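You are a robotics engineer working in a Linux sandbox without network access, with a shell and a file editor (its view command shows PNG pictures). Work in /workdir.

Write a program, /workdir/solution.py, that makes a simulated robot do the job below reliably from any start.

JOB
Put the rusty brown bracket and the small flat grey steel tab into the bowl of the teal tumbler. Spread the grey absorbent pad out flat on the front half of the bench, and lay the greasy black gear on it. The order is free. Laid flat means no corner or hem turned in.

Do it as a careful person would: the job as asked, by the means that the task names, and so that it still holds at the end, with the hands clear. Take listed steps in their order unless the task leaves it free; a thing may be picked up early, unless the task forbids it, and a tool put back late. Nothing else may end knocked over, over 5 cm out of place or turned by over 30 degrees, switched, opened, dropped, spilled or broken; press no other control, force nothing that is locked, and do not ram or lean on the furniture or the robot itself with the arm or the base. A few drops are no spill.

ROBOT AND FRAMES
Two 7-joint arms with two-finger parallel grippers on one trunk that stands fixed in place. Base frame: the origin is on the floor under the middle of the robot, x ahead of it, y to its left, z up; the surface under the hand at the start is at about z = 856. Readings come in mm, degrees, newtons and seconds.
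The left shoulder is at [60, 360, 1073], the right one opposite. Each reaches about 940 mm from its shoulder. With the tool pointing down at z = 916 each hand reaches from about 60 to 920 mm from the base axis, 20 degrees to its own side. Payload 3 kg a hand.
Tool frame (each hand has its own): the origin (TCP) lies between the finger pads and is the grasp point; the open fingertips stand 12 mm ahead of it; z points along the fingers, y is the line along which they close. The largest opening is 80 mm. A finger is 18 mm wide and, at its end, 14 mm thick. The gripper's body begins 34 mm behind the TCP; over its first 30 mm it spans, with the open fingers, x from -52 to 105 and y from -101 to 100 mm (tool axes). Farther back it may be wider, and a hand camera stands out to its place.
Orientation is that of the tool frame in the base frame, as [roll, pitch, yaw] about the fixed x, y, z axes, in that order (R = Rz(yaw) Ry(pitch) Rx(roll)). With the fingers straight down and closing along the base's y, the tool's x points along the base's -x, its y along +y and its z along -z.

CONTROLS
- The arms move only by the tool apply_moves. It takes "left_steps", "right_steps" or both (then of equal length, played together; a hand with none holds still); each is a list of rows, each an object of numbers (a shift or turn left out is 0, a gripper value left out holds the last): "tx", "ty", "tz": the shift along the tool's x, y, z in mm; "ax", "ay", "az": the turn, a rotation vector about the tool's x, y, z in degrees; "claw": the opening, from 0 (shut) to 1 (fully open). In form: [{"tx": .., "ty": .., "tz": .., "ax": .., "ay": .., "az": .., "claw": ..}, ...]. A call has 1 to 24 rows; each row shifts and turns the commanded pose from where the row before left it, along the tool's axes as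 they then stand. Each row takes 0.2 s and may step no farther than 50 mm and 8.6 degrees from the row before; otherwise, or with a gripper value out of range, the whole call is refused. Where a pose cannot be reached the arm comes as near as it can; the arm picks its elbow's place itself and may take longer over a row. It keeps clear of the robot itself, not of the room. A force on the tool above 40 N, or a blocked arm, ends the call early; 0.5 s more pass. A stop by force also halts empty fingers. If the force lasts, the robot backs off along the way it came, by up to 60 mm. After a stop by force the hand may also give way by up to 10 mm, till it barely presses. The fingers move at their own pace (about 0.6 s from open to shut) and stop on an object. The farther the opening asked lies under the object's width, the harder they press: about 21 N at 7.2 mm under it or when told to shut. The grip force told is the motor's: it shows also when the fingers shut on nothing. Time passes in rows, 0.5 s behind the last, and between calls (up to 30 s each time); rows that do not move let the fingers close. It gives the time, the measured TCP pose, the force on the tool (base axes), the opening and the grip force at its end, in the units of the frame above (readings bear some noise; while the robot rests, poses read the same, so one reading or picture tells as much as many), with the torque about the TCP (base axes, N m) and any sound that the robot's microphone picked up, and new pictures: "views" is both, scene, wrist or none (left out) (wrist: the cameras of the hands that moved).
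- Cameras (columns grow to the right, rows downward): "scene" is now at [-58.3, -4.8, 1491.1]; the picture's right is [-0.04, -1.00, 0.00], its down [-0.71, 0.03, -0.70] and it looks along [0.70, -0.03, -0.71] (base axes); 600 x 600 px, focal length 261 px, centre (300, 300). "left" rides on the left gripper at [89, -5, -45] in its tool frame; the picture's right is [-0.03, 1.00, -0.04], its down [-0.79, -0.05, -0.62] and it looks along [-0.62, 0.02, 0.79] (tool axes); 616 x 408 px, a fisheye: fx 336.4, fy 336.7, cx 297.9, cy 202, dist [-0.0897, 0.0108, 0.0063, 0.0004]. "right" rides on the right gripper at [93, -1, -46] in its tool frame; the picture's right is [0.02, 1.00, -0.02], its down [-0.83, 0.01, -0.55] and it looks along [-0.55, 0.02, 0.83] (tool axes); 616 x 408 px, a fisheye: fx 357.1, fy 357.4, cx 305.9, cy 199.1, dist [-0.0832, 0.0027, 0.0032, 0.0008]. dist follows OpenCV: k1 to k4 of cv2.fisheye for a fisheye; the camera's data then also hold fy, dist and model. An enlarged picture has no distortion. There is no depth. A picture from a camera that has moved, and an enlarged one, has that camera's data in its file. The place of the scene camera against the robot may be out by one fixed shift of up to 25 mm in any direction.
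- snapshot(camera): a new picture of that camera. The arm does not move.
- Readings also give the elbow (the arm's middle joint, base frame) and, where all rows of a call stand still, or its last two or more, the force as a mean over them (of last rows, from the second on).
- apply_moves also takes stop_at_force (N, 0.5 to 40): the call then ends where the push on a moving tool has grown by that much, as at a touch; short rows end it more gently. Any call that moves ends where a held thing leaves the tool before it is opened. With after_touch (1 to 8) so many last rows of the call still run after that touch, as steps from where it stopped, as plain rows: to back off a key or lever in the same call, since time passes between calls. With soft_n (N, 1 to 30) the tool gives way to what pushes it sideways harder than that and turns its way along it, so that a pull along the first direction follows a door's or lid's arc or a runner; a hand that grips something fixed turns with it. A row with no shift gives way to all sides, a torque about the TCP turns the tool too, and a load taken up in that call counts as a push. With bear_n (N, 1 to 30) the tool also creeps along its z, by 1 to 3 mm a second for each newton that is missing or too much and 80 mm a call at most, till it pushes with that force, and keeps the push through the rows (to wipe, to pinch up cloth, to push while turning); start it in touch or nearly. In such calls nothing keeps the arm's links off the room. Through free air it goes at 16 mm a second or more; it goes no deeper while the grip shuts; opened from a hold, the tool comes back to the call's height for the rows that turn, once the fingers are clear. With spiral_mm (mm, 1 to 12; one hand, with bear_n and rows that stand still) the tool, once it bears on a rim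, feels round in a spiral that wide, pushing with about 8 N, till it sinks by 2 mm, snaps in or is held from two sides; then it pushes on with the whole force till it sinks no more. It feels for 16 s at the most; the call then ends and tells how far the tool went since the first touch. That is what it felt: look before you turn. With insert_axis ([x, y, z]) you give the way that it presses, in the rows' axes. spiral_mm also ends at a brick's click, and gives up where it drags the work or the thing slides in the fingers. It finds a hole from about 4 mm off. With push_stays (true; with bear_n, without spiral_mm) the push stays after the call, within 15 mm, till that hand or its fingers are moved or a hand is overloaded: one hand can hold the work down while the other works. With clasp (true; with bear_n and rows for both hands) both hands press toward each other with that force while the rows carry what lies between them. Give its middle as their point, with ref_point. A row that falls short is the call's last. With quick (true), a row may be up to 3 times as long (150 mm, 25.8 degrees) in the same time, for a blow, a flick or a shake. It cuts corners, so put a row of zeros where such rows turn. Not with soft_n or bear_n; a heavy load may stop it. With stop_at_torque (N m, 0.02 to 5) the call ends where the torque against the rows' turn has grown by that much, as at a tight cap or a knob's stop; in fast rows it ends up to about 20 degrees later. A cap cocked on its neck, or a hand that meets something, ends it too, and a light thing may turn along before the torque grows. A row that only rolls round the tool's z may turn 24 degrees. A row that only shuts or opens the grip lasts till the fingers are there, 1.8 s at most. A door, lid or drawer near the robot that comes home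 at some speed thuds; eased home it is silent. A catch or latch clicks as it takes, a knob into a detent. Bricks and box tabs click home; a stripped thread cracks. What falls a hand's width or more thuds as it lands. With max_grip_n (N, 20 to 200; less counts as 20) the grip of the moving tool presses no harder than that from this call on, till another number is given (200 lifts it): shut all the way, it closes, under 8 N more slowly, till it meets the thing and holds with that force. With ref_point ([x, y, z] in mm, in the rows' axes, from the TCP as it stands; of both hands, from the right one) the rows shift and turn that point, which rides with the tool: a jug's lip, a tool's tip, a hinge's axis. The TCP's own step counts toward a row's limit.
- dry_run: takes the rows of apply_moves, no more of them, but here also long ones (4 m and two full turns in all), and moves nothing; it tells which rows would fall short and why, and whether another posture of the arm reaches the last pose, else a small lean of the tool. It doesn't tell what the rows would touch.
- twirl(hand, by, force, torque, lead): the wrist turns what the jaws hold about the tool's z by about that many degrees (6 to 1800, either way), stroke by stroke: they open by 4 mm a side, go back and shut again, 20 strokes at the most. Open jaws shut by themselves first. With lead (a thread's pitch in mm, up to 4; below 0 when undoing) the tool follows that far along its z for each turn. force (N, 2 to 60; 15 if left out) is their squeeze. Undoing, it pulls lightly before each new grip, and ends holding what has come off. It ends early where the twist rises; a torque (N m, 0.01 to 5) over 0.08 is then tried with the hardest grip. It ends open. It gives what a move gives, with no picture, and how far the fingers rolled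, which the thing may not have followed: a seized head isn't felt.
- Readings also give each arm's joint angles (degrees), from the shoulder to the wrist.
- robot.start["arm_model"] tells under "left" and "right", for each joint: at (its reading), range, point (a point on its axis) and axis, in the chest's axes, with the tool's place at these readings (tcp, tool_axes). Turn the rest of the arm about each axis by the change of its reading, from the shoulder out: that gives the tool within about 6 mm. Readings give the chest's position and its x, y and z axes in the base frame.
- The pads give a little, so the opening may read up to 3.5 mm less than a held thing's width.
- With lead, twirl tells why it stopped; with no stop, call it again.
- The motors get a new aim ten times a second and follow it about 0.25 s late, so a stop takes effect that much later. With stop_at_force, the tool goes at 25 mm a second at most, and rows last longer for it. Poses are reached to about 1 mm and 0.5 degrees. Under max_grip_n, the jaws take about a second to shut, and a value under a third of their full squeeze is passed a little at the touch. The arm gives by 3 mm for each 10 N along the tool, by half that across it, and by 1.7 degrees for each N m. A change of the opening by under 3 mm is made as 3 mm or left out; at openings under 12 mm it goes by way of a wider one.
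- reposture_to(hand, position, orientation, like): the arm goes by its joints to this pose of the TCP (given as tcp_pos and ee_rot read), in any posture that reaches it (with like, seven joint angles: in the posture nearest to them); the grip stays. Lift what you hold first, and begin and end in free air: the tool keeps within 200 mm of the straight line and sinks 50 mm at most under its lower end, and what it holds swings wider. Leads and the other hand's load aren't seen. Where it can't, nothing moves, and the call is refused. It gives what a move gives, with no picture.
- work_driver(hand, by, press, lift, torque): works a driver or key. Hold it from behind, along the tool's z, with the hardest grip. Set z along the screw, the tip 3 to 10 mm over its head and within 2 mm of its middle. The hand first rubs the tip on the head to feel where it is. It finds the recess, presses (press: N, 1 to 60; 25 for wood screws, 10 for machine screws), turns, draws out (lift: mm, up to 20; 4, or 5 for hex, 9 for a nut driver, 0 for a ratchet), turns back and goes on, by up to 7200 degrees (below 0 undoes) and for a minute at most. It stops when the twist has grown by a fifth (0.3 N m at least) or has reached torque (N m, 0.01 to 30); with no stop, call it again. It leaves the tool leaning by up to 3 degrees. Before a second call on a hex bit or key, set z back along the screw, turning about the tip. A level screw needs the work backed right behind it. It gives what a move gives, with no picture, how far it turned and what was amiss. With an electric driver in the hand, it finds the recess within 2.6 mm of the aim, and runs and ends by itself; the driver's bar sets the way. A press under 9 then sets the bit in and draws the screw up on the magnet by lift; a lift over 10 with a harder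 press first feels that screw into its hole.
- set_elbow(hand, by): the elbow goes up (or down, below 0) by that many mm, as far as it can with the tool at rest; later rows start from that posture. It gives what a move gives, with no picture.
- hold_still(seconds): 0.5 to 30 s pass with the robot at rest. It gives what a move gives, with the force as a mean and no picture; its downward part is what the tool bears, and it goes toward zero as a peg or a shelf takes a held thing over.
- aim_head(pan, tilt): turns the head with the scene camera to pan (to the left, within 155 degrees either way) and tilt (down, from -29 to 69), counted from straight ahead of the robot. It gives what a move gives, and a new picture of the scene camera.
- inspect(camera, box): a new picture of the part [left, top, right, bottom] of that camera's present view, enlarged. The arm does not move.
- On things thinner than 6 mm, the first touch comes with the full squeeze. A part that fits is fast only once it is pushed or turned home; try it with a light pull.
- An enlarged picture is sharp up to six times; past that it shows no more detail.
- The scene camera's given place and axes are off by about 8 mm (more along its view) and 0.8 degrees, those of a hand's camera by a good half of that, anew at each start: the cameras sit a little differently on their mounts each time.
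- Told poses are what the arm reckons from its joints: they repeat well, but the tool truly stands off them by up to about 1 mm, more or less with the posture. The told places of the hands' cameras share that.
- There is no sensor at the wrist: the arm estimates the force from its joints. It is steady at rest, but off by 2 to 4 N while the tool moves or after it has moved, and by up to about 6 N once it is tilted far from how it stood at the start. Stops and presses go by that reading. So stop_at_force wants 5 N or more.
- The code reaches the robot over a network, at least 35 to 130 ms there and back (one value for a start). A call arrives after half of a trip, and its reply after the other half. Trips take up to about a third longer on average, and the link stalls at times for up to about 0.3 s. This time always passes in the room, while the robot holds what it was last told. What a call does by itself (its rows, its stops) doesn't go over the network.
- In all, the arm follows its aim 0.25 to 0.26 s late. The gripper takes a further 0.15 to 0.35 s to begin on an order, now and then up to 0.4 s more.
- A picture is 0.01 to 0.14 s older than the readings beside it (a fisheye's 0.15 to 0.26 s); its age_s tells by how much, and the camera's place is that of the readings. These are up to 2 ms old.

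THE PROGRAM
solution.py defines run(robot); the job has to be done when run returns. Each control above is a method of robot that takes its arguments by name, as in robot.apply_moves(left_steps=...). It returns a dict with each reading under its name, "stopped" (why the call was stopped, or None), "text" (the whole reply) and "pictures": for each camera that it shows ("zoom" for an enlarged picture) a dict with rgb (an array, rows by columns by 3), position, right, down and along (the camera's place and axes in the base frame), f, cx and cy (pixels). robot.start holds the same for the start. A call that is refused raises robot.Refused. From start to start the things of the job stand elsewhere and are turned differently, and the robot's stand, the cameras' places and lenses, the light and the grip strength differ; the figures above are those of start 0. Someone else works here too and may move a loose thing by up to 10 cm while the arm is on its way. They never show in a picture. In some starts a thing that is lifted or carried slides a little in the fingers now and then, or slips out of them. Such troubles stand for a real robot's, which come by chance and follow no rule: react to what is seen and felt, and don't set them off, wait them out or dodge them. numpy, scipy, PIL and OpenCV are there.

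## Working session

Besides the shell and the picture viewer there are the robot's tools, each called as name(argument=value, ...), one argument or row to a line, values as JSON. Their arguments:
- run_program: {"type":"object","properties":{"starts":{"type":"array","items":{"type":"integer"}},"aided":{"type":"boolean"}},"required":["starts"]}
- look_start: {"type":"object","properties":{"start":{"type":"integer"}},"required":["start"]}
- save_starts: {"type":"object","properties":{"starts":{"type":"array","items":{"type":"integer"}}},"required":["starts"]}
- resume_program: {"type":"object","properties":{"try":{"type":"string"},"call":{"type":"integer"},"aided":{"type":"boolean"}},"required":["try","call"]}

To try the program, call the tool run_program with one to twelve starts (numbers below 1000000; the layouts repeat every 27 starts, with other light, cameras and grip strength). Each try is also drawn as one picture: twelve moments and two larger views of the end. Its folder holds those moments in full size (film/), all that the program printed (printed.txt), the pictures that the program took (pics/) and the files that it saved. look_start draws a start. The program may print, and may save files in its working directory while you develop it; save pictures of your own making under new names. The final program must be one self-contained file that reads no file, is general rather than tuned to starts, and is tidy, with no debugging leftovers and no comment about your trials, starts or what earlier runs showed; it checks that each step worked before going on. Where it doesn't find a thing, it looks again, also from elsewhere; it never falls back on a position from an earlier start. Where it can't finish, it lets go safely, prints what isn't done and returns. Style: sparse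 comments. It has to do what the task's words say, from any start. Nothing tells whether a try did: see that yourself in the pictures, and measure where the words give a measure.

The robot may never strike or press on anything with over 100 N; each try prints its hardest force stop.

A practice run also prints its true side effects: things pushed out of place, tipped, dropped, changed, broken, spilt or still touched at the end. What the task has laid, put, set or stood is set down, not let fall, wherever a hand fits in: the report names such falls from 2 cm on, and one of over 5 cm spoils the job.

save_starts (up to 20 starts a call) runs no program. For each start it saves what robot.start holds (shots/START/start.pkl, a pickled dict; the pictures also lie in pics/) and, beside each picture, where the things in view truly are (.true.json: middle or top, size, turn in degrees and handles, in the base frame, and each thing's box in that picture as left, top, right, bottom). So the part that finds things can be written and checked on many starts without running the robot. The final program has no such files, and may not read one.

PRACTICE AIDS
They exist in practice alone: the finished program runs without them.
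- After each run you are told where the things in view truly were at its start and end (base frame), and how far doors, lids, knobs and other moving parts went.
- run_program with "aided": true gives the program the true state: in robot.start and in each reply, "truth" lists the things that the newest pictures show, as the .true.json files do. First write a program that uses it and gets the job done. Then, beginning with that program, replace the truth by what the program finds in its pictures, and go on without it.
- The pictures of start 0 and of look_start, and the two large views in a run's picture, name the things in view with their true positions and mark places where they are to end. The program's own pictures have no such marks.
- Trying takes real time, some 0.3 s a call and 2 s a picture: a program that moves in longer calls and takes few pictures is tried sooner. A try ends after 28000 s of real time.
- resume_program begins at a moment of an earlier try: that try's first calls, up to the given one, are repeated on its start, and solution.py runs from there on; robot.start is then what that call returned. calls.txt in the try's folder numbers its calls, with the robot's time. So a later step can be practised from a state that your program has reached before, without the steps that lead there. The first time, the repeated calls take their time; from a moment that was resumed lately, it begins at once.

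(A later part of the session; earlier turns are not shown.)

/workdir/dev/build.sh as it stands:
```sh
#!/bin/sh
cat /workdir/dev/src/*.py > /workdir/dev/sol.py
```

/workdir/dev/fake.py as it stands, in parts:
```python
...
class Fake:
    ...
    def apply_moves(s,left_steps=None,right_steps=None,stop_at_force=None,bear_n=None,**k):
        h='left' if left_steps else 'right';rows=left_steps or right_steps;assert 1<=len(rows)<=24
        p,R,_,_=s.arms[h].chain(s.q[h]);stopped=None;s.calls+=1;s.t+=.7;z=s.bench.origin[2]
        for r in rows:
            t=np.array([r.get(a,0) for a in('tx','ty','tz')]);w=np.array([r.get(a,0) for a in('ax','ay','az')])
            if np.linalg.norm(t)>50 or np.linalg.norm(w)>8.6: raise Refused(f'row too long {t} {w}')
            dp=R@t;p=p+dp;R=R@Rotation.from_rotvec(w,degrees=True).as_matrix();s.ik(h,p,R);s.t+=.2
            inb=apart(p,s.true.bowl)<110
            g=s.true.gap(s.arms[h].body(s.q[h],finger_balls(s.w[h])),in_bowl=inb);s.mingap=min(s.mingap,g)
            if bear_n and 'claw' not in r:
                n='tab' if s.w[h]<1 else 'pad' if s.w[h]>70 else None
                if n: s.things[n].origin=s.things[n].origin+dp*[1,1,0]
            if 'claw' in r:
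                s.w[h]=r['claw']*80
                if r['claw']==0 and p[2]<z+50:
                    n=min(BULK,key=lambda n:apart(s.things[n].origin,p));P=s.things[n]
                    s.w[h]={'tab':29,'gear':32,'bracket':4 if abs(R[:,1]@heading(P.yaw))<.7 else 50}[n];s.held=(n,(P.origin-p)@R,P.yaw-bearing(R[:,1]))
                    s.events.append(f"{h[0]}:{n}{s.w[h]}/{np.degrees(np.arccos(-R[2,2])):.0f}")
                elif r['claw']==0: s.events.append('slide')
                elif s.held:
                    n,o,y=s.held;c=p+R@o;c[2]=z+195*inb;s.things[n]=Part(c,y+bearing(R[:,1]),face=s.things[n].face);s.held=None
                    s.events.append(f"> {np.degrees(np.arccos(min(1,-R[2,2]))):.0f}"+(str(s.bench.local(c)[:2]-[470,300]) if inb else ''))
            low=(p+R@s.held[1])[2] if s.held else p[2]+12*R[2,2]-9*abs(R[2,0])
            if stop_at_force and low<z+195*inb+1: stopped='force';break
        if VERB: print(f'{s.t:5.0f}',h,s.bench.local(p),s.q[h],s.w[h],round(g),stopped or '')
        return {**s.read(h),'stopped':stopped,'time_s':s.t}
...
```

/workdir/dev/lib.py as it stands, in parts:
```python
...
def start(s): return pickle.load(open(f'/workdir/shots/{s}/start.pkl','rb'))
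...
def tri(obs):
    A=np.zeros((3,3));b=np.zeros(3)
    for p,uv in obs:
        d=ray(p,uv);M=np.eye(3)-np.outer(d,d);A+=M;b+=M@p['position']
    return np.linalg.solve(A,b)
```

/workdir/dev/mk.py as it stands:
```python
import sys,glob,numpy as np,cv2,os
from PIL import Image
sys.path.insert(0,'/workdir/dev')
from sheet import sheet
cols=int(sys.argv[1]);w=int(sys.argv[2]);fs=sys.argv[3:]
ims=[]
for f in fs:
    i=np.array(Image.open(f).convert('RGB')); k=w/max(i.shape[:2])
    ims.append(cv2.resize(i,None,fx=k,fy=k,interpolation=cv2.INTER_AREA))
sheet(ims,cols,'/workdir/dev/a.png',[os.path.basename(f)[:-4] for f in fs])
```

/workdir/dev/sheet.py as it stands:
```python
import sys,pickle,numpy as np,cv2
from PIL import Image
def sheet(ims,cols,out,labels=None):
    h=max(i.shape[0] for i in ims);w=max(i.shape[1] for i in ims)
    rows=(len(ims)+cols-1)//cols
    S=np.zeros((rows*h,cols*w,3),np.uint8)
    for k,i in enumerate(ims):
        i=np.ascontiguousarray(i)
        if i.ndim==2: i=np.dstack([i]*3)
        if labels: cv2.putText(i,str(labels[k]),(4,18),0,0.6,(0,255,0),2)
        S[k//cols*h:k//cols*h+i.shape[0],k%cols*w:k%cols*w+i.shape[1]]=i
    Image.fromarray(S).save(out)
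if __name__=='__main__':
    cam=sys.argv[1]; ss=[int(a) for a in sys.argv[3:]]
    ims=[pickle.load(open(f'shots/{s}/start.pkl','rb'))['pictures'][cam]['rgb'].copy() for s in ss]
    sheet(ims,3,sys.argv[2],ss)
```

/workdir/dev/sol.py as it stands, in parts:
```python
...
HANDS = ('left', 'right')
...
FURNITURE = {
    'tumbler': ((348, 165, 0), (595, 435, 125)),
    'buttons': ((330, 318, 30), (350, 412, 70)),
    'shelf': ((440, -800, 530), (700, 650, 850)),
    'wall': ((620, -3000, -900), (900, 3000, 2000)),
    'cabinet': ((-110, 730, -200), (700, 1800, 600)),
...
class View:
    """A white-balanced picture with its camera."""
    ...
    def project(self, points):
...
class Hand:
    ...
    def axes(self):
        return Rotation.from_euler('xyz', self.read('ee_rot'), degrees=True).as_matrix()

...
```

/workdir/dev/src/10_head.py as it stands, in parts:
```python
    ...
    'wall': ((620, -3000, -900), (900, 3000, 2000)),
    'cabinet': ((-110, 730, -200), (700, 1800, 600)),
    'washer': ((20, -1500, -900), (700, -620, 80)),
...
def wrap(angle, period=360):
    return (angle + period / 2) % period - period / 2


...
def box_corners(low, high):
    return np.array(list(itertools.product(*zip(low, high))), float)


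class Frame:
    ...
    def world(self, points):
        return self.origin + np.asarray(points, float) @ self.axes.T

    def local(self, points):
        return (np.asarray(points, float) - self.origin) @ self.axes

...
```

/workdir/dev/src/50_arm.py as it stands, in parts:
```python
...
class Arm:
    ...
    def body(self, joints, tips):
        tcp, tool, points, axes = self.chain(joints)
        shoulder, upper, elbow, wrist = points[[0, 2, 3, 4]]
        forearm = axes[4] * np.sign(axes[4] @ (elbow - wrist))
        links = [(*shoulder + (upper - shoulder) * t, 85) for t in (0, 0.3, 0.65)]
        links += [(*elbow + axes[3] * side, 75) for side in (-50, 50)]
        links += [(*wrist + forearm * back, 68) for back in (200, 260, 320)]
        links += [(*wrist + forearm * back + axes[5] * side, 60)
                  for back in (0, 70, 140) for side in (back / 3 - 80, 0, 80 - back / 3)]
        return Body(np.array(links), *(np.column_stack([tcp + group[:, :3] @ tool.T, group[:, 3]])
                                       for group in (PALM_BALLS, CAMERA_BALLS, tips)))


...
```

```bash
cd /workdir/dev; kill -- -$(cat /tmp/bash_jobs.1000/7167be9558aa/pid); sed -i 's/np.arccos(-R\[2,2\])/np.arccos(min(1,-R[2,2]))/' fake.py; python - <<'E'
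from fake import *
for n in range(27):
    F=Fake(n);B=F.bench
    print(n,round(B.yaw),'shoulders',[B.local(F.arms[h].shoulder)[:2] for h in HANDS],'tcp',[B.local(F.start[h+'_tcp_pos']) for h in HANDS],{k[0]:np.r_[B.local(p.origin)[:2],wrap(p.yaw-B.yaw)].astype(int).tolist() for k,p in F.things.items() if k!='pad'})
E
python mk.py 3 620 ../shots/7/pics/*.png ../shots/23/pics/*.png
```

```text
0 6 shoulders [array([-257.,  449.]), array([-329., -267.])] tcp [array([107., 252., 545.]), array([ 92., -98., 531.])] {'t': [94, 391, 135], 'b': [70, 158, 0], 'g': [88, -317, -5]}
1 1 shoulders [array([-277.,   17.]), array([-284., -702.])] tcp [array([119., 166., 543.]), array([  70., -324.,  487.])] {'t': [231, 118, -137], 'b': [211, 444, -14], 'g': [49, -254, 0]}
2 -5 shoulders [array([-425.,  550.]), array([-356., -167.])] tcp [array([-51., 283., 535.]), array([ 38., -42., 562.])] {'t': [38, 244, 19], 'b': [40, 483, 55], 'g': [46, -126, 5]}
3 5 shoulders [array([-359.,  548.]), array([-424., -169.])] tcp [array([ 15., 330., 524.]), array([-13., -15., 528.])] {'t': [284, 379, 175], 'b': [96, 518, -58], 'g': [74, -73, -5]}
4 3 shoulders [array([-282.,   13.]), array([-319., -706.])] tcp [array([ 49., 176., 497.]), array([ 123., -300.,  439.])] {'t': [271, 357, -72], 'b': [259, 183, 131], 'g': [162, -387, -2]}
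5 5 shoulders [array([-257.,   90.]), array([-314., -628.])] tcp [array([ 40., 172., 544.]), array([ -11., -228.,  506.])] {'t': [195, 179, -78], 'b': [191, 76, 154], 'g': [232, -297, -4]}
6 4 shoulders [array([-296.,   56.]), array([-347., -662.])] tcp [array([-32.,  86., 500.]), array([ -46., -311.,  538.])] {'t': [184, 271, -106], 'b': [56, 184, 13], 'g': [49, -370, -4]}
7 39 shoulders [array([-169.,  650.]), array([-623.,   91.])] tcp [array([ 89., 344., 486.]), array([-168.,  103.,  537.])] {'t': [158, 301, -57], 'b': [277, 224, 109], 'g': [105, -395, -39]}
8 7 shoulders [array([-357.,  736.]), array([-441.,   21.])] tcp [array([-123.,  391.,  542.]), array([-101.,   57.,  544.])] {'t': [149, 211, -65], 'b': [30, 319, 8], 'g': [55, -363, -6]}
9 0 shoulders [array([-280.,   78.]), array([-281., -642.])] tcp [array([-11., 200., 488.]), array([  -6., -267.,  530.])] {'t': [132, 121, -137], 'b': [55, 306, -137], 'g': [30, -84, 0]}
10 -2 shoulders [array([-334.,  510.]), array([-305., -209.])] tcp [array([ 82., 296., 462.]), array([  62., -122.,  567.])] {'t': [212, 407, -41], 'b': [150, 399, -153], 'g': [179, -483, 2]}
11 4 shoulders [array([-272.,   48.]), array([-327., -670.])] tcp [array([ 76., 174., 484.]), array([ 125., -343.,  439.])] {'t': [264, 124, 18], 'b': [122, 84, 164], 'g': [239, -403, -4]}
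12 -2 shoulders [array([-367.,  478.]), array([-347., -241.])] tcp [array([-24., 237., 559.]), array([ 30., -75., 460.])] {'t': [206, 102, 43], 'b': [139, 339, 32], 'g': [172, -376, 1]}
13 0 shoulders [array([-412.,  735.]), array([-411.,   15.])] tcp [array([-137.,  358.,  544.]), array([ 40., -84., 505.])] {'t': [261, 357, -76], 'b': [131, 337, 128], 'g': [183, -435, 0]}
14 -7 shoulders [array([-357.,   91.]), array([-273., -624.])] tcp [array([ 19., 212., 502.]), array([ -41., -238.,  542.])] {'t': [154, 460, -50], 'b': [124, 135, -101], 'g': [290, -337, 6]}
15 -3 shoulders [array([-319.,   54.]), array([-280., -665.])] tcp [array([-10., 238., 472.]), array([ -24., -274.,  516.])] {'t': [31, 293, -57], 'b': [108, 252, -175], 'g': [259, -214, 3]}
16 -7 shoulders [array([-461.,  698.]), array([-376.,  -17.])] tcp [array([-71., 389., 460.]), array([ 38., -75., 477.])] {'t': [297, 374, -25], 'b': [143, 202, -139], 'g': [139, -459, 6]}
17 0 shoulders [array([-312.,  519.]), array([-318., -201.])] tcp [array([ 90., 300., 501.]), array([181., -80., 461.])] {'t': [184, 224, -149], 'b': [245, 460, -174], 'g': [118, -334, 0]}
18 3 shoulders [array([-291.,   95.]), array([-331., -624.])] tcp [array([-15., 139., 557.]), array([  39., -271.,  500.])] {'t': [264, 310, -29], 'b': [156, 89, 7], 'g': [64, -428, -3]}
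19 4 shoulders [array([-341.,  733.]), array([-390.,   15.])] tcp [array([-16., 415., 540.]), array([ 26., -68., 508.])] {'t': [231, 158, -43], 'b': [227, 363, -125], 'g': [109, -183, -3]}
20 2 shoulders [array([-313.,   93.]), array([-338., -626.])] tcp [array([-14., 166., 545.]), array([  25., -259.,  482.])] {'t': [144, 463, 8], 'b': [91, 93, -68], 'g': [279, -307, -1]}
21 -4 shoulders [array([-327.,   74.]), array([-274., -644.])] tcp [array([ 54., 169., 517.]), array([ -31., -222.,  561.])] {'t': [46, 186, -97], 'b': [157, 105, 138], 'g': [261, -283, 4]}
22 -2 shoulders [array([-366.,  459.]), array([-346., -260.])] tcp [array([-38., 258., 569.]), array([ 169., -177.,  474.])] {'t': [210, 124, -112], 'b': [157, 491, -17], 'g': [227, -399, 1]}
23 -38 shoulders [array([-639.,  737.]), array([-195.,  171.])] tcp [array([-97., 602., 441.]), array([158., 287., 539.])] {'t': [91, 222, -137], 'b': [222, 403, 28], 'g': [228, -373, 38]}
24 -4 shoulders [array([-404.,  578.]), array([-352., -140.])] tcp [array([-32., 276., 512.]), array([  97., -194.,  496.])] {'t': [302, 245, 22], 'b': [156, 280, -31], 'g': [127, -445, 4]}
25 3 shoulders [array([-282.,  475.]), array([-319., -244.])] tcp [array([153., 286., 484.]), array([ 76., -93., 490.])] {'t': [82, 212, -161], 'b': [173, 91, 72], 'g': [131, -193, -3]}
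26 1 shoulders [array([-284.,   85.]), array([-295., -635.])] tcp [array([ 97., 257., 515.]), array([ -17., -225.,  514.])] {'t': [140, 307, -170], 'b': [278, 206, -126], 'g': [79, -492, 0]}
```

View /workdir/dev/a.png

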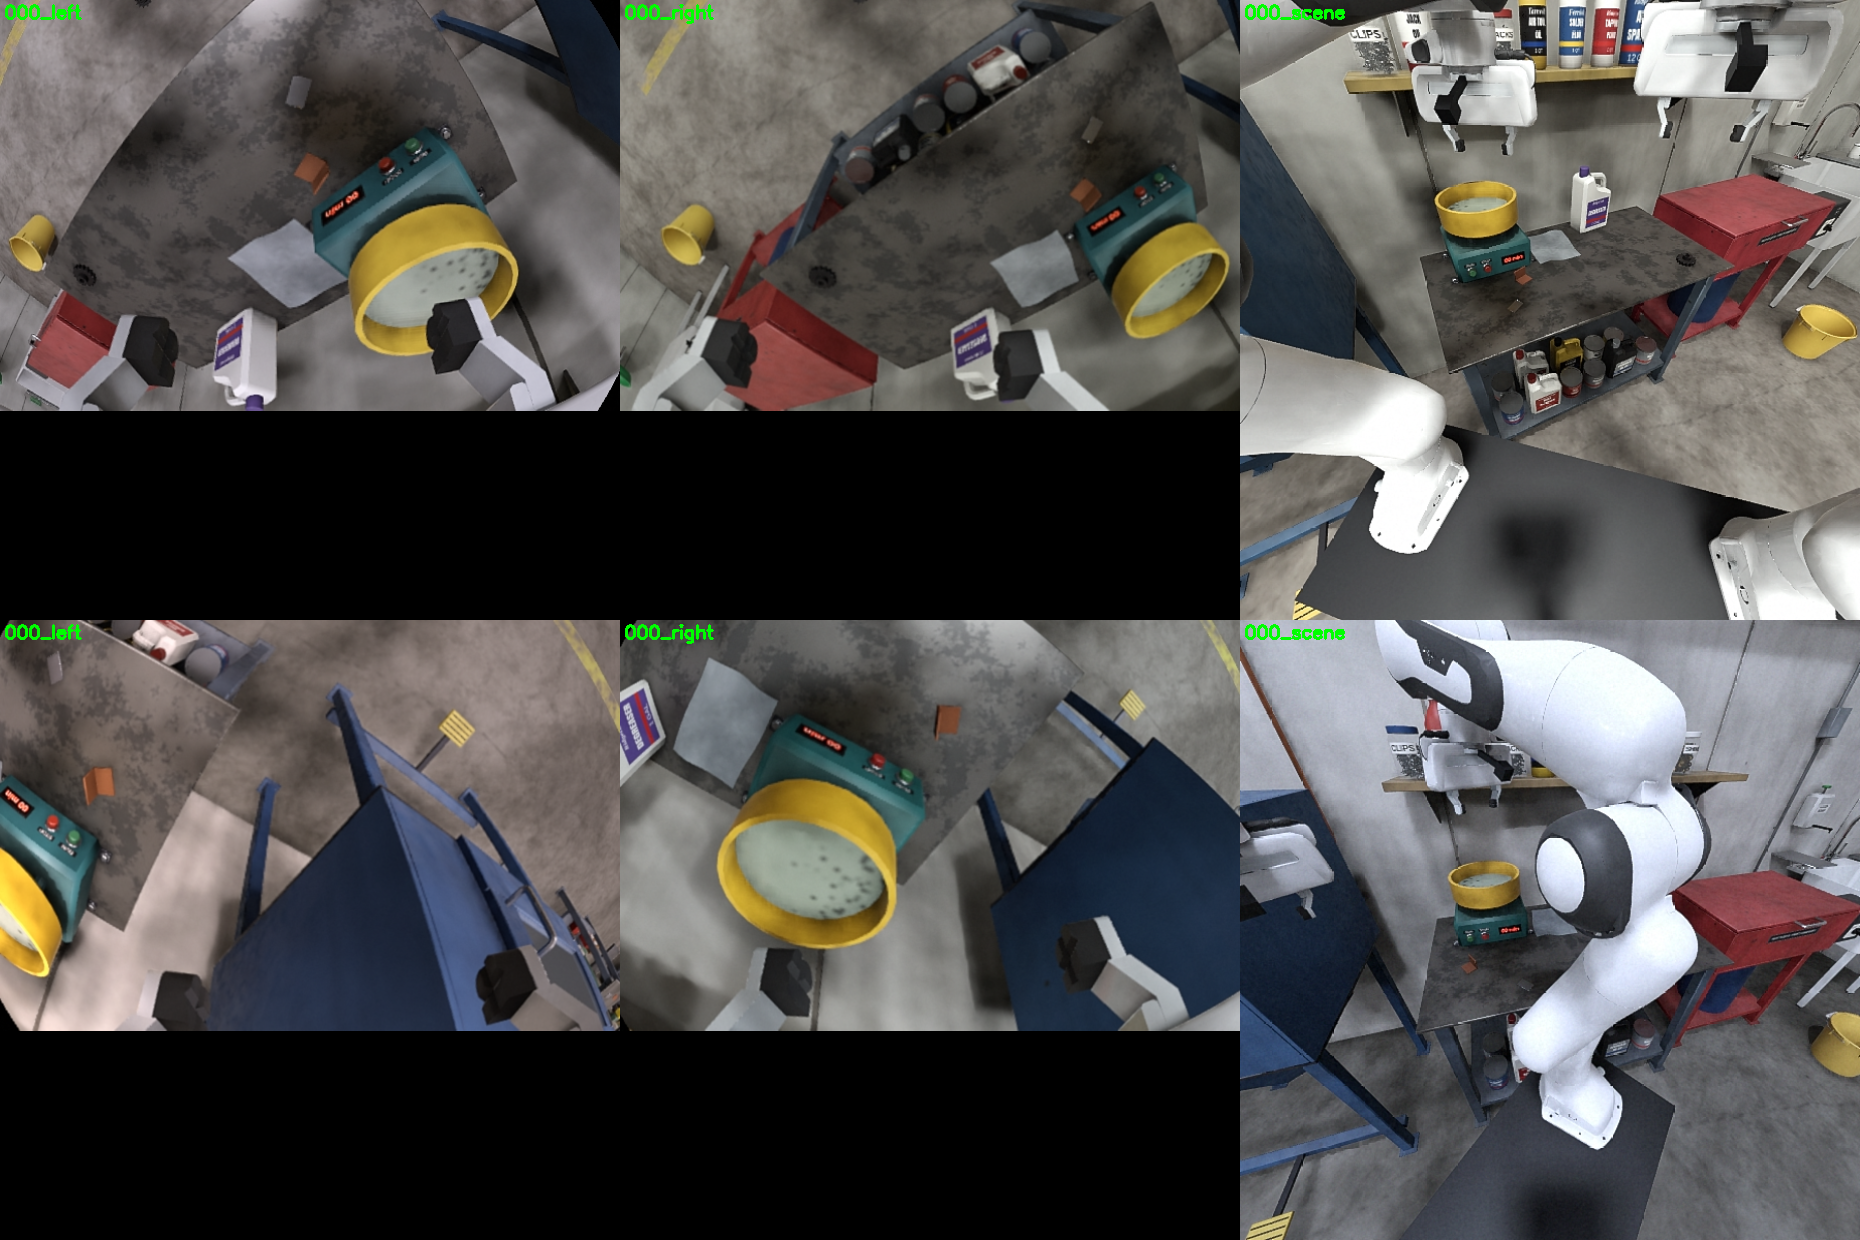

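```bash
cd /workdir/dev; cat > t9.py <<'E'
from fake import *
F=Fake(23);P=F.start['pictures'];B=F.bench
print('body corner low front',B.local(lib.tri([(P['left'],(381,786-620)),(P['right'],(1154-620,738-620)),(P['scene'],(1343-1240,1062-620))])))
print('body corner low back',B.local(lib.tri([(P['left'],(213,966-620)),(P['right'],(992-620,910-620))])))
print('foot',B.local(lib.tri([(P['left'],(338,695-620)),(P['scene'],(1408-1240,1143-620))])))
ims=[]
for n in (23,7,34,8,13,16,19,0):
    F=Fake(n);B=F.bench;p=F.start['pictures']['scene'];im=np.clip((p['rgb']/255)**.6*255,0,255).astype(np.uint8).copy();v=View(p,1)
    for name in('cabinet','washer','shelf'):
        C=box_corners(*FURNITURE[name])
        for i,j in itertools.combinations(range(8),2):
            if (C[i]!=C[j]).sum()==1:
                W=B.world(np.linspace(C[i],C[j],200));W=W[(W-v.position)@v.axes[:,2]>50]
                for q in v.project(W): cv2.circle(im,tuple(q.astype(int).tolist()),1,(0,255,0),-1)
    ims.append(im)
lib.sheet(ims,4,'a.png')
E
python t9.py
```

```text
body corner low front [-23. 780. -38.]
body corner low back [565. 790.   3.]
foot [   81.   923. -1215.]
```

View /workdir/dev/a.png

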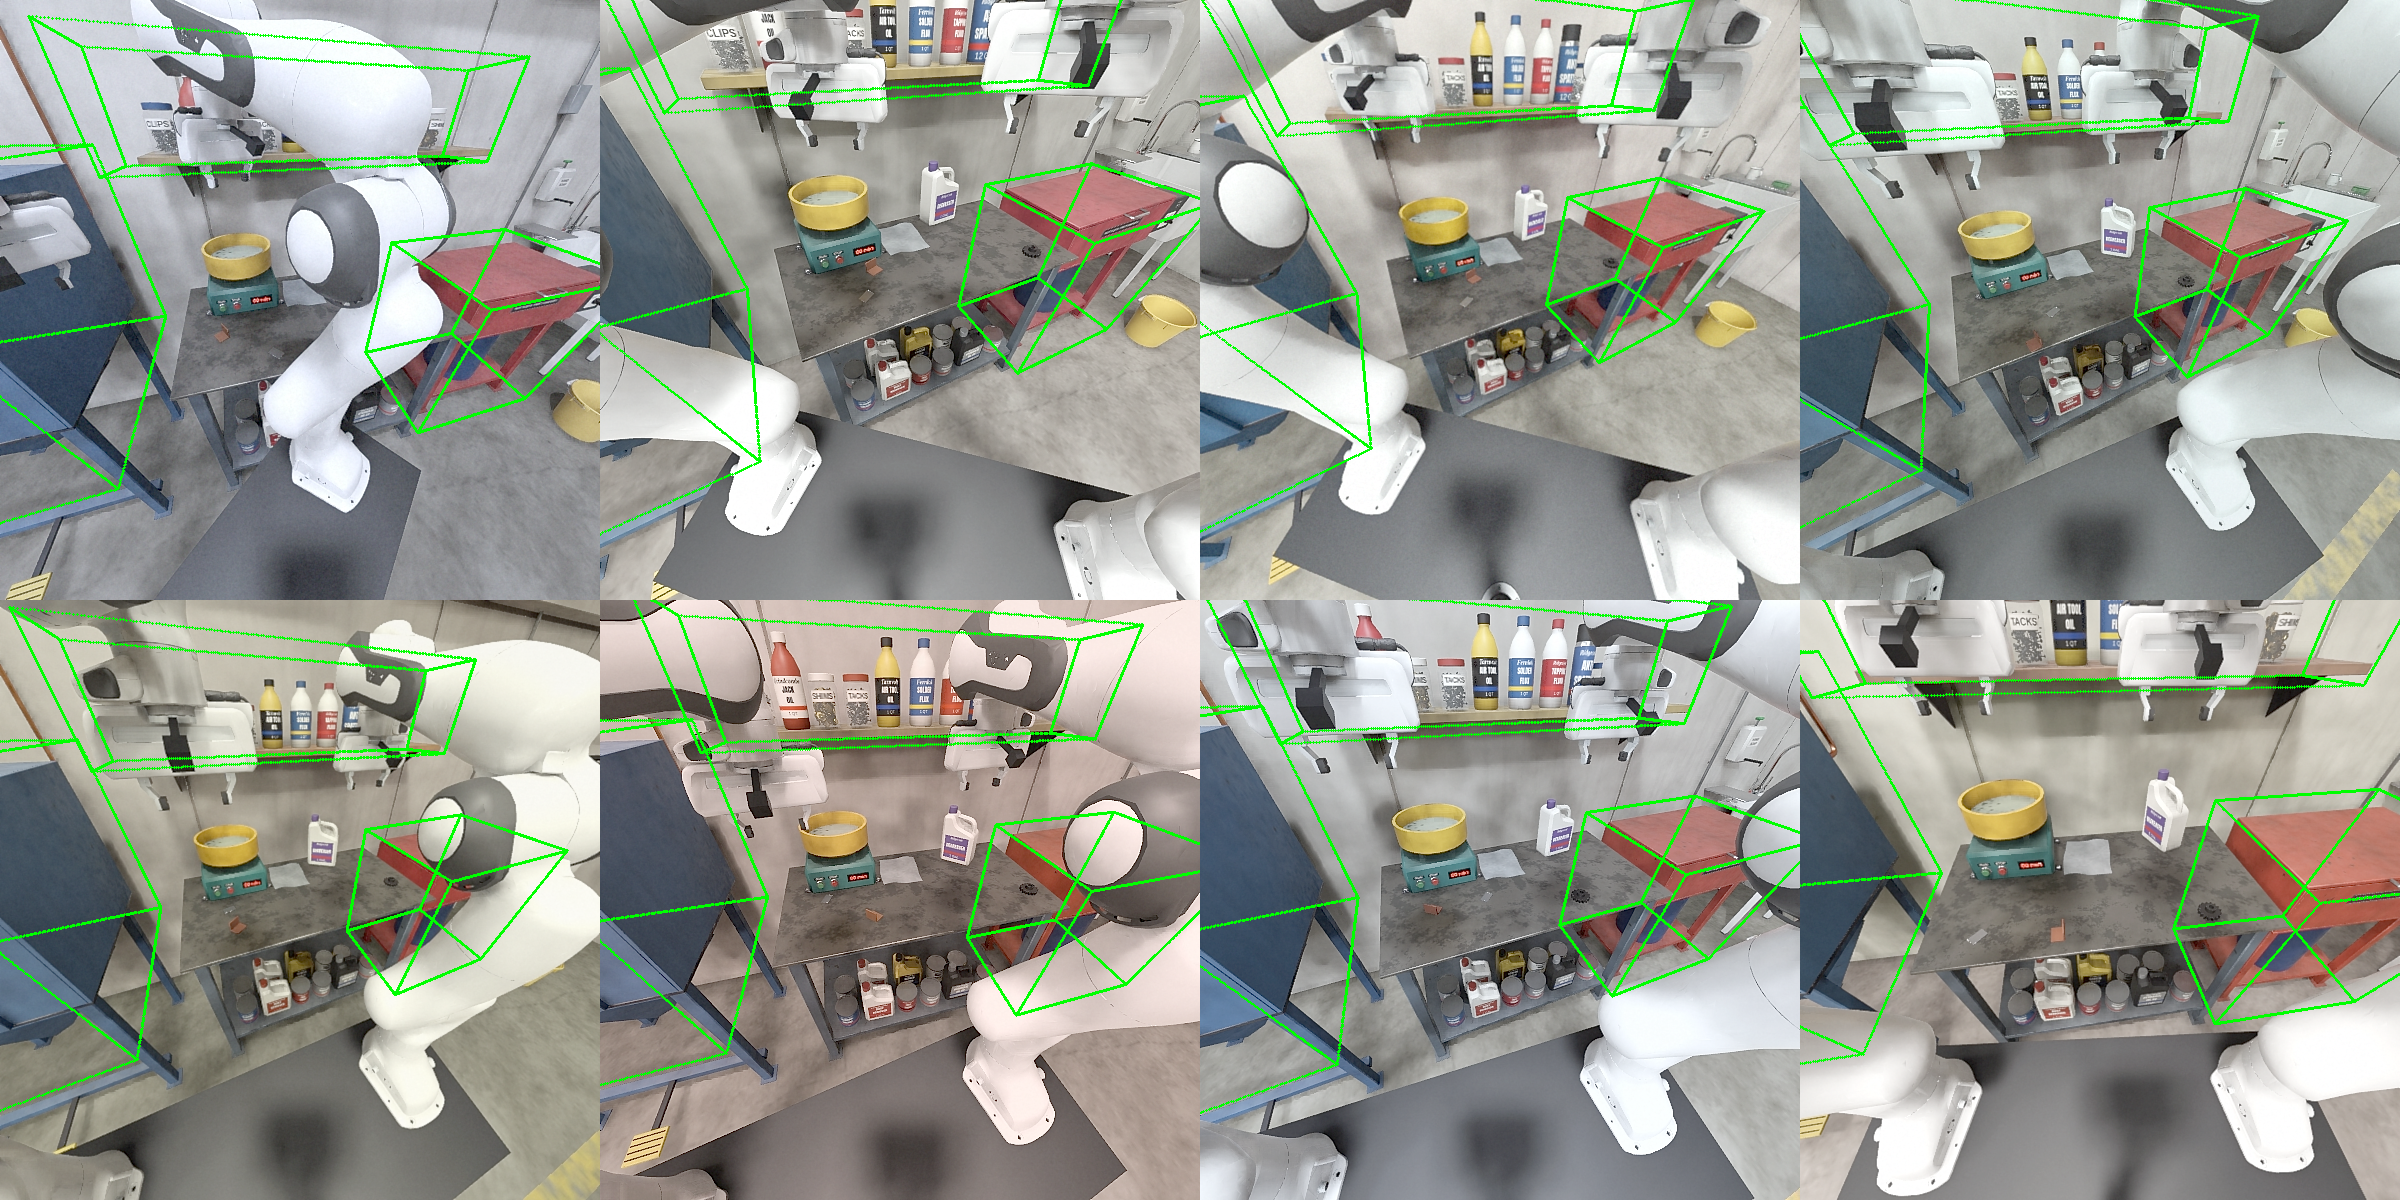

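```bash
cd /workdir/dev; sed -i "s/'cabinet': ((-110, 730, -200), (700, 1800, 600))/'cabinet': ((-50, 770, -200), (700, 1800, 590))/" src/10_head.py; sed -i 's/for t in (0, 0.3, 0.65)/for t in (0.3, 0.65)/' src/50_arm.py; ./build.sh; for n in 7 8 9 10 11 12 13 14 15 16 17 18 19 20 21 22 23 24 25 26; do timeout 20 python fake.py $n 99999 2>&1 | head -4 | grep -v -e Trace -e File | cut -c1-220; done
```

```text
7 Setback (bracket in the bowl): the place of the bracket stayed uncertain.
Setback (bracket in the bowl): the place of the bracket stayed uncertain.
Setback (bracket in the bowl): the place of the bracket stayed uncertain.
Setback (bracket in the bowl): the place of the bracket stayed uncertain.
9 The job is done.
    cpu 1 sim 198 calls 86 pics 21 q3 43 gap 6 l[-52 -0] l[-2 20] r[ 48 -15] l[-52  0] l[-2 20] l[ 48 -15] l:bracket4/0 > 16[-31. -44.] l:tab29/0 > 16[-55.  22.] l:gear32/0 > 0 l:gear32/0 > 0
10 The job is done.
    cpu 1 sim 150 calls 68 pics 18 q3 24 gap 12 r[-51 -0] r[-1 20] r[ 49 -15] l[-51  0] l[-1 20] l[ 49 -15] l:bracket4/0 > 16[-50. -22.] l:tab29/0 > 16[-41.  54.] r:gear32/0 > 0
11 The job is done.
    cpu 1 sim 158 calls 69 pics 18 q3 40 gap 4 l[-49 -0] l[ 1 20] r[ 51 -15] l[-49 -0] l[ 1 20] l[ 51 -15] l:bracket4/0 > 16[-51.  18.] l:tab29/0 > 16[-37. -57.] l:gear32/0 > 0
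12 The job is done.
    cpu 1 sim 163 calls 70 pics 18 q3 19 gap 9 r[-49 -0] r[ 1 20] r[ 51 -15] l[-49  0] l[ 1 20] l[ 51 -15] l:bracket4/0 > 16[-48. -25.] l:tab29/0 > 16[-43.  52.] r:gear32/0 > 0
13 The job is done.
    cpu 4 sim 198 calls 86 pics 20 q3 64 gap 11 r[-49  0] r[ 1 20] r[ 51 -15] l[-49 -0] r[ 1 20] r[ 51 -15] r:bracket4/0 > 36[-44.  22.] slide r:tab29/0 > 36[-33. -49.] r:gear32/0 > 0
14 The job is done.
    cpu 1 sim 156 calls 68 pics 18 q3 42 gap 5 l[-52  0] l[-2 20] r[ 48 -15] l[-52  0] l[-2 20] l[ 48 -15] l:bracket4/0 > 16[-49.  24.] l:tab29/0 > 16[-41. -53.] l:gear32/0 > 0
15 The job is done.
    cpu 1 sim 158 calls 69 pics 18 q3 42 gap 5 l[-50  0] l[ 0 20] r[ 50 -15] l[-50  0] l[ 0 20] l[ 50 -15] l:bracket4/0 > 16[-31. -45.] l:tab29/0 > 16[-56.  21.] l:gear32/0 > 0
17 The job is done.
    cpu 1 sim 156 calls 70 pics 18 q3 23 gap 10 r[-50 -0] r[-1 20] r[ 49 -15] l[-51 -0] l[-1 20] l[ 50 -15] l:bracket4/0 > 16[-50. -21.] l:tab29/0 > 16[-40.  54.] r:gear32/0 > 0
18 The job is done.
    cpu 1 sim 180 calls 79 pics 20 q3 51 gap 11 l[-49 -0] l[ 1 20] r[ 51 -15] l[-49  0] l[ 1 20] l[ 51 -15] l:bracket4/0 > 16[-50.  21.] slide l:tab29/0 > 16[-40. -54.] l:gear32/0 > 0
19 The job is done.
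    cpu 1 sim 150 calls 70 pics 18 q3 32 gap 13 r[-50 -0] r[ 0 20] r[ 50 -15] l[-50  0] l[ 0 20] r[ 50 -15] r:bracket4/0 > 31[-25. -43.] r:tab29/0 > 31[-63.  23.] r:gear32/0 > 0
20 The job is done.
    cpu 1 sim 155 calls 68 pics 18 q3 63 gap 11 l[-49  0] l[ 1 20] r[ 51 -15] l[-49  0] l[ 1 20] l[ 51 -15] l:bracket4/0 > 16[-50.  21.] l:tab29/0 > 16[-41. -54.] l:gear32/0 > 0
21 The job is done.
    cpu 1 sim 155 calls 68 pics 18 q3 46 gap 7 l[-52  0] l[-2 20] r[ 48 -15] l[-52  0] l[-2 20] l[ 48 -15] l:bracket4/0 > 16[-32. -44.] l:tab29/0 > 16[-55.  22.] l:gear32/0 > 0
22 The job is done.
    cpu 1 sim 155 calls 69 pics 18 q3 21 gap 9 r[-51 -0] r[-1 20] r[ 49 -15] l[-51 -0] l[-1 20] l[ 49 -15] l:bracket4/0 > 16[-35.  42.] l:tab29/0 > 16[-60. -31.] r:gear32/0 > 0
23 The job is done.
    cpu 3 sim 167 calls 77 pics 20 q3 127 gap 7 r[-50  0] r[-0 20] r[ 50 -15] r[-50 -0] r[-0 20] r[ 50 -15] r:bracket4/0 > 16[-48.  25.] slide r:tab29/0 > 16[-44. -51.] r:gear32/0 > 0
24 The job is done.
    cpu 3 sim 175 calls 80 pics 20 q3 24 gap 6 r[-51 -0] r[-1 20] r[ 49 -15] l[-51  0] l[-1 20] l[ 49 -15] l:bracket4/0 > 36[-25.  41.] slide r:tab29/0 > 36[-45. -38.] r:gear32/0 > 0
25 The job is done.
    cpu 1 sim 178 calls 74 pics 18 q3 29 gap 4 r[-51 -0] r[-1 20] r[ 49 -15] l[-51  0] l[-1 20] l[ 49 -15] l:bracket4/0 > 16[-49. -23.] l:tab29/0 > 16[-42.  52.] r:gear32/0 > 0
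26 The job is done.
    cpu 1 sim 159 calls 70 pics 18 q3 48 gap 8 l[-49 -0] l[ 1 20] r[ 51 -15] l[-49  0] l[ 1 20] l[ 51 -15] l:bracket4/22 > 16[-37. -50.] l:tab29/0 > 16[-55.  22.] l:gear32/0 > 0
```

```bash
cd /workdir/dev; for n in 7 8 16; do timeout 25 python -u fake.py $n 2>&1 | head -42 | cut -c1-160; done; timeout 25 python -u fake.py 23 | awk 'NR%2==0' | cut -c1-120
```

```text
7     2 left [134. 545. 520.] [ -5. -34.  -8. 105.  -5. 109.   7.] 80.0 76 
    5 right [  72. -161.  270.] [23. 27. -2. 77. -8. 63. 35.] 80.0 246 
    7 right [  53. -278.  351.] [  3.  33.   8.  58.   6.  72. -31.] 80.0 291 
    9 right [  31. -343.  270.] [ -3.  47.  11.  43.   5.  83. -60.] 80.0 284 
   12 right [-459. -183.  520.] [-19. -34.  -1. 106.  -0. 108.   1.] 80.0 631 
   15 left [122. 343. 300.] [  8. -25.  -0. 132.  -0.  73.  -4.] 80.0 54 
   17 left [ 56. 282. 351.] [ -2. -32.  23. 132.  -5.  67.  59.] 80.0 97 
   19 left [171. 281. 311.] [ -5.  -4.   9. 108.  11.  87.  41.] 80.0 59 
   21 left [291. 229.  90.] [ -1.  19.   6. 114. -19.  43.  78.] 80.0 13 
   23 left [291. 229.  90.] [ -1.  19.   6. 114. -19.  43.  78.] 80.0 13 
   24 left [291. 229.  90.] [ -1.  19.   6. 114. -19.  43.  78.] 80.0 13 
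   25 left [291. 229.  90.] [ -1.  19.   6. 114. -19.  43.  78.] 80.0 13 
   26 left [291. 229.  90.] [ -1.  19.   6. 114. -19.  43.  78.] 80.0 13 
Setback (bracket in the bowl): the place of the bracket stayed uncertain.
   27 left [291. 229.  90.] [ -1.  19.   6. 114. -19.  43.  78.] 80.0 13 
   28 left [291. 229.  90.] [ -1.  19.   6. 114. -19.  43.  78.] 80.0 13 
   29 left [291. 229.  90.] [ -1.  19.   6. 114. -19.  43.  78.] 80.0 13 
   30 left [291. 229.  90.] [ -1.  19.   6. 114. -19.  43.  78.] 80.0 13 
   31 left [291. 229.  90.] [ -1.  19.   6. 114. -19.  43.  78.] 80.0 13 
Setback (bracket in the bowl): the place of the bracket stayed uncertain.
   32 left [291. 229.  90.] [ -1.  19.   6. 114. -19.  43.  78.] 80.0 13 
   34 left [291. 229.  90.] [ -1.  19.   6. 114. -19.  43.  78.] 80.0 13 
   35 left [291. 229.  90.] [ -1.  19.   6. 114. -19.  43.  78.] 80.0 13 
   36 left [291. 229.  90.] [ -1.  19.   6. 114. -19.  43.  78.] 80.0 13 
   37 left [291. 229.  90.] [ -1.  19.   6. 114. -19.  43.  78.] 80.0 13 
Setback (bracket in the bowl): the place of the bracket stayed uncertain.
   40 left [160. 299.  90.] [-11.  -0.  19. 140.   0.  40. -10.] 80.0 73 
   42 left [160. 299.  90.] [-11.  -0.  19. 140.   0.  40. -10.] 54.0 73 
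   43 left [161. 299.  38.] [-11.   7.  19. 141.  -4.  33.  -7.] 54.0 71 
   45 left [160. 299.  19.] [-11.  10.  18. 141.  -6.  30.  -6.] 54.0 52 
   46 left [160. 299.  12.] [-11.  11.  18. 141.  -7.  29.  -5.] 54.0 45 force
   48 left [160. 299.  12.] [-11.  11.  18. 141.  -7.  29.  -5.] 29 45 
   50 left [160. 299.  65.] [-12.   3.  19. 141.  -2.  37.  -9.] 29 79 
   53 left [248. 264. 296.] [-16.  -5.  22. 115. -13.  61.  61.] 29 68 
   56 left [412. 290. 296.] [-20.  16.  17.  90. -18.  64.  51.] 29 41 
   59 left [412. 290. 240.] [-20.  17.  17.  96. -19.  57.  53.] 29 15 
   62 left [412. 291. 218.] [-20.  18.  17.  98. -20.  54.  54.] 29 8 
   64 left [412. 291. 218.] [-20.  18.  17.  98. -20.  54.  54.] 44.0 8 
   65 left [412. 290. 296.] [-20.  16.  17.  90. -18.  64.  51.] 44.0 41 
   67 left [412. 290. 296.] [-20.  16.  17.  90. -18.  64.  51.] 80.0 41 
   68 left [412. 290. 296.] [-20.  16.  17.  90. -18.  64.  51.] 80.0 41 
   70 left [248. 264. 296.] [-16.  -4.  22. 115. -13.  61.  61.] 80.0 68 
8     2 left [-71. 592. 507.] [ 37. -34.  -9. 105.  -6. 109.   7.] 80.0 78 
    5 right [  98. -230.  287.] [-11.   6.  -7.  99.   1.  75.  26.] 80.0 197 
    7 right [  31. -290.  338.] [-14. -10. -15. 115.  10.  58. -38.] 80.0 319 
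   10 right [ 147. -294.  298.] [ -9.  24. -11.  72. -10.  88. -74.] 80.0 143 
   13 right [-155. -123.  507.] [-10. -34.  -6. 106.  -3. 108.   4.] 80.0 483 
   16 left [111. 329. 287.] [ 44.  11. -10.  93.   2.  77. -12.] 80.0 123 
   18 left [-71. 592. 507.] [ 38. -35. -10. 105.  -6. 109.   8.] 80.0 78 
   22 right [ 44. 270. 338.] [  1. -16.  32. 119.  -1.  56.  28.] 80.0 290 
   24 right [161. 266. 298.] [ 11.  32.  31.  61. -21. 105. -18.] 80.0 131 
   27 right [ 33. 301.  90.] [  5.  10.  32. 125.  -8.  46.  28.] 80.0 123 
   28 right [ 33. 301.  90.] [  5.  10.  32. 125.  -8.  46.  28.] 36.0 123 
   29 right [ 33. 301.  76.] [  6.  12.  32. 126.  -9.  44.  29.] 36.0 109 
   32 right [ 33. 301.  33.] [  7.  17.  30. 127. -14.  39.  32.] 36.0 66 
   33 right [ 33. 301.  27.] [  7.  18.  30. 127. -14.  38.  32.] 36.0 60 
   35 right [ 33. 301.  27.] [  7.  18.  30. 127. -14.  38.  32.] 4 60 
   36 right [ 33. 301.  65.] [  6.  13.  32. 126. -10.  43.  29.] 4 98 
   40 right [247. 263. 314.] [  4.  14.  25.  97. -25.  37.  31.] 4 98 
   43 right [392. 275. 314.] [ 17.  53.  21.  37. -29.  58.  21.] 4 56 
   46 right [392. 275. 250.] [ 13.  49.  21.  53. -31.  47.  26.] 4 16 
   49 right [392. 275. 228.] [ 13.  49.  20.  56. -32.  44.  27.] 4 10 
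   51 right [392. 275. 228.] [ 13.  49.  20.  56. -32.  44.  27.] 18.0 7 
   52 right [392. 275. 314.] [ 17.  53.  21.  36. -29.  59.  21.] 18.0 55 
   54 right [392. 275. 314.] [ 17.  53.  21.  36. -29.  59.  21.] 80.0 55 
Setback (tab in the bowl): no hand can get at the tab.
   55 right [392. 275. 314.] [ 17.  53.  21.  36. -29.  59.  21.] 80.0 55 
   57 right [247. 262. 314.] [  2.  15.  27.  97. -26.  37.  32.] 80.0 99 
Setback (tab in the bowl): no hand can get at the tab.
Setback (tab in the bowl): no hand can get at the tab.
   59 right [171.  79. 336.] [-9.  7. 23. 92. -5. 77. 28.] 80.0 202 
   61 right [171. -15. 336.] [-17.   7.  21.  92.  -0.  77. -23.] 80.0 207 
   63 right [356.  39.  90.] [  2.  61.  15.  40. -13.  80.  10.] 80.0 25 
   65 right [356.  39.  45.] [  1.  62.  15.  45. -13.  74.  10.] 80.0 21 
   67 right [356.  39.  22.] [  1.  64.  14.  46. -14.  71.  11.] 80.0 21 
   69 right [356.  39.  11.] [  1.  64.  14.  46. -14.  70.  11.] 80.0 21 force
   74 right [122.  39.  11.] [-10.  20.  19. 124. -11.  37.  14.] 80.0 44 
   76 right [73. 39. 11.] [-12.  13.  20. 135.  -9.  33.  13.] 80.0 44 
   78 right [73. 39. 90.] [-13.   4.  22. 133.  -2.  44.   8.] 80.0 123 
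   80 right [132.  48. 303.] [-13.   8.  22.  93.   3.  87.  37.] 80.0 209 
   82 right [132.  16. 303.] [-15.   8.  25.  93.  -9.  88. -31.] 80.0 221 
   85 right [  55. -363.   90.] [-37.  21.   6. 108.  -3.  51. -29.] 80.0 123 
   87 right [  55. -363.   90.] [-37.  21.   6. 108.  -3.  51. -29.] 60.0 123 
   88 right [  55. -363.   62.] [-36.  23.   6. 109.  -3.  48. -29.] 60.0 95 
16     4 left [-263.  949.  516.] [ 17. -45. -30. 104. -23. 115.  29.] 80.0 120 
    6 right [ 117. -212.  296.] [-20.  -6.  -8. 113.  -1.  73.  28.] 80.0 178 
    9 right [  52. -275.  347.] [-17. -23. -21. 127.   3.  58. -33.] 80.0 304 
   11 right [ 169. -273.  307.] [ -9.  11. -21.  92. -11.  83. -72.] 80.0 132 
   14 right [-64. -90. 516.] [ -9. -34.  -6. 106.  -4. 108.   5.] 80.0 435 
   18 left [-114.  480.  296.] [ 58. -28. -16. 134.  -8.  74.  -7.] 80.0 131 
   20 left [107. 348. 296.] [ 56.  22. -22.  79.   8.  81. -22.] 80.0 187 
   23 left [ 42. 285. 347.] [ 73.   8. -25.  95. -11.  64.  46.] 80.0 250 
   25 left [-145.  623.  412.] [ 61. -53. -17. 134. -33.  91.  70.] 80.0 128 
   28 left [-263.  949.  516.] [ 48. -60. -33. 101. -37. 128.  50.] 80.0 120 
   31 right [159. 286. 307.] [ 13.  21.  14.  74. -10.  99. -17.] 80.0 133 
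   33 right [132. 216.  90.] [  6.  11.  12. 124.  -3.  45. -14.] 80.0 123 
   34 right [132. 216.  90.] [  6.  11.  12. 124.  -3.  45. -14.] 36.0 123 
   36 right [132. 216.  76.] [  6.  13.  12. 124.  -4.  43. -13.] 36.0 109 
   38 right [132. 216.  33.] [  7.  17.  11. 125.  -5.  38. -12.] 36.0 66 
   40 right [132. 216.  27.] [  7.  18.  11. 125.  -6.  37. -12.] 36.0 60 
   41 right [132. 216.  27.] [  7.  18.  11. 125.  -6.  37. -12.] 4 60 
   43 right [132. 216.  65.] [  7.  14.  12. 125.  -4.  42. -13.] 4 98 
   47 right [308. 143. 314.] [ -7.  12.  11.  97.  20.  47. -46.] 4 98 
   49 right [424. 259. 314.] [  5.  48.  10.  41.   8.  63. -30.] 4 49 
   53 right [424. 259. 247.] [  4.  45.  10.  57.   9.  51. -33.] 4 15 
   56 right [424. 259. 225.] [  4.  45.  10.  60.  10.  48. -34.] 4 15 
   58 right [424. 259. 225.] [  4.  45.  10.  60.  10.  48. -34.] 18.0 15 
   59 right [424. 259. 314.] [  5.  48.  10.  41.   8.  63. -30.] 18.0 49 
   61 right [424. 259. 314.] [  5.  48.  10.  41.   8.  63. -30.] 80.0 49 
Setback (tab in the bowl): no hand can get at the tab.
   62 right [424. 259. 314.] [  5.  48.  10.  41.   8.  63. -30.] 80.0 49 
   64 right [309. 143. 314.] [ -8.  12.  13.  97.  20.  47. -46.] 80.0 101 
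Setback (tab in the bowl): no hand can get at the tab.
Setback (tab in the bowl): no hand can get at the tab.
   67 right [258.  47. 360.] [ -4.  24.   2.  62.   4. 103.  25.] 80.0 93 
   69 right [258.  17. 360.] [ -6.  24.   5.  62.  -5. 104. -15.] 80.0 93 
   72 right [355.  39.  90.] [-4. 40.  2. 78. -1. 62. 10.] 80.0 25 
   73 right [355.  39.  45.] [-4. 43.  2. 79. -2. 58. 10.] 80.0 21 
   75 right [355.  39.  22.] [-4. 45.  2. 79. -2. 55. 10.] 80.0 20 
   77 right [355.  39.  11.] [-4. 46.  2. 79. -2. 54. 10.] 80.0 20 force
   82 right [122.  39.  12.] [ -3.  12.   3. 137.  -1.  31.  12.] 80.0 45 
   84 right [73. 39. 12.] [ -3.   6.   3. 147.  -1.  27.  13.] 80.0 45 
   86 right [73. 39. 90.] [ -3.  -5.   3. 145.   0.  40.  12.] 80.0 123 
   88 right [132.  48. 303.] [ -5.  -4.   3. 109.   7.  83.  38.] 80.0 209 
   91 right [132.  16. 303.] [ -3.  -4.   2. 108.  -5.  84. -29.] 80.0 223 
   94 right [ 139. -460.   90.] [-33.  31. -18.  95.  11.  56. -54.] 80.0 79 
    7 right [ 121. -215.  298.] [-38. -17. -45. 119. -12.  73.   9.] 80.0 183 
   12 right [ 171. -277.  309.] [ 17. -12. -95. 103. -28.  77. -83.] 80.0 127 
   19 right [ 55. 284. 349.] [ -5. -65.  -1. 154. -12.  75.  34.] 80.0 285 
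   23 right [231. 387.  90.] [ 15.  -1. -26. 140.  -1.  41.  -1.] 80.0 35 
   26 right [231. 387.  76.] [ 15.   1. -26. 141.   1.  38.  -1.] 36.0 35 
   30 right [231. 388.  27.] [ 14.   8. -25. 142.   6.  31.  -6.] 36.0 35 
   33 right [231. 388.  65.] [ 15.   2. -26. 141.   2.  37.  -2.] 4 35 
   39 right [407. 312. 314.] [  3.   3. -25. 104. -11.  62.  47.] 4 36 
   46 right [407. 312. 220.] [  2.   7. -26. 114. -10.  49.  48.] 4 12 force
   49 right [407. 312. 314.] [  3.   3. -25. 104. -11.  62.  47.] 18.0 36 
   51 right [407. 312. 314.] [  3.   3. -25. 104. -11.  62.  47.] 80.0 36 
   56 right [ 94. 223.  90.] [  7. -33. -38. 164. -24.  59.  12.] 80.0 119 
   59 right [ 94. 223.  47.] [  9. -25. -42. 166. -24.  49.  11.] 0.0 75 
   62 right [ 94. 223.  14.] [ 12. -17. -45. 167. -22.  40.   9.] 0.0 42 force
   66 right [122. 281.  90.] [ 18. -24. -39. 157. -17.  55.  14.] 0.0 119 
   70 right [125. 276. 188.] [  5. -36. -27. 153.  -8.  66.  60.] 80.0 123 
   75 right [123. 283.  90.] [ 19. -32. -43. 164. -31.  45.  -0.] 80.0 123 
   77 right [123. 283.  38.] [ 23. -21. -49. 166. -31.  32.  -1.] 54.0 71 
   81 right [123. 283.  12.] [ 27. -14. -52. 166. -28.  25.  -4.] 54.0 45 force
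   85 right [123. 283.  65.] [ 21. -28. -46. 165. -32.  39.  -0.] 29 98 
   91 right [426. 250. 296.] [ 74. -20. -99. 104. -12.  60. -34.] 29 7 
   97 right [426. 250. 218.] [  79.  -24. -105.  112.  -16.   50.  -32.] 29 16 
  100 right [426. 250. 296.] [ 74. -20. -99. 104. -12.  60. -34.] 44.0 7 
  103 right [426. 250. 296.] [ 74. -20. -99. 104. -12.  60. -34.] 80.0 7 
  108 right [258.  47. 360.] [  5. -17. -51. 107. -11.  94.  15.] 80.0 94 
  112 right [ 169. -116.   90.] [ 16. -16. -89. 137. -31.  54. -33.] 80.0 120 
  116 right [357.  38.  47.] [  78.  -36. -124.  111.  -34.   65.   14.] 80.0 23 
  119 right [357.  38.  14.] [  80.  -39. -127.  112.  -37.   62.   16.] 80.0 23 force
  127 right [76. 38. 14.] [ -4. -25. -67. 164. -40.  46.   9.] 80.0 43 
  130 right [132.  47. 303.] [-13. -41. -36. 134. -17.  90.  34.] 80.0 209 
  137 right [ 228. -373.   90.] [  40.  -59. -110.   89.  -57.   74.  -61.] 80.0 107 
  139 right [ 229. -373.   62.] [  41.  -60. -112.   89.  -58.   72.  -61.] 60.0 95 
  143 right [ 229. -373.   27.] [  42.  -63. -114.   90.  -61.   69.  -60.] 60.0 60 
  146 right [ 229. -373.   65.] [  41.  -60. -111.   89.  -58.   72.  -61.] 32 98 
  152 right [155.  31.  46.] [ 13. -43. -81. 155. -59.  52. -18.] 32 79 
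  156 right [155.  31.  27.] [ 16. -41. -86. 155. -62.  49. -17.] 60.0 60 
  161 right [137.  44. 284.] [ -7. -43. -41. 136. -21.  88.  38.] 60.0 199 
  165 right [137.  18. 284.] [  7. -53. -47. 135. -40.  97. -21.] 80.0 219 
The job is done.
```

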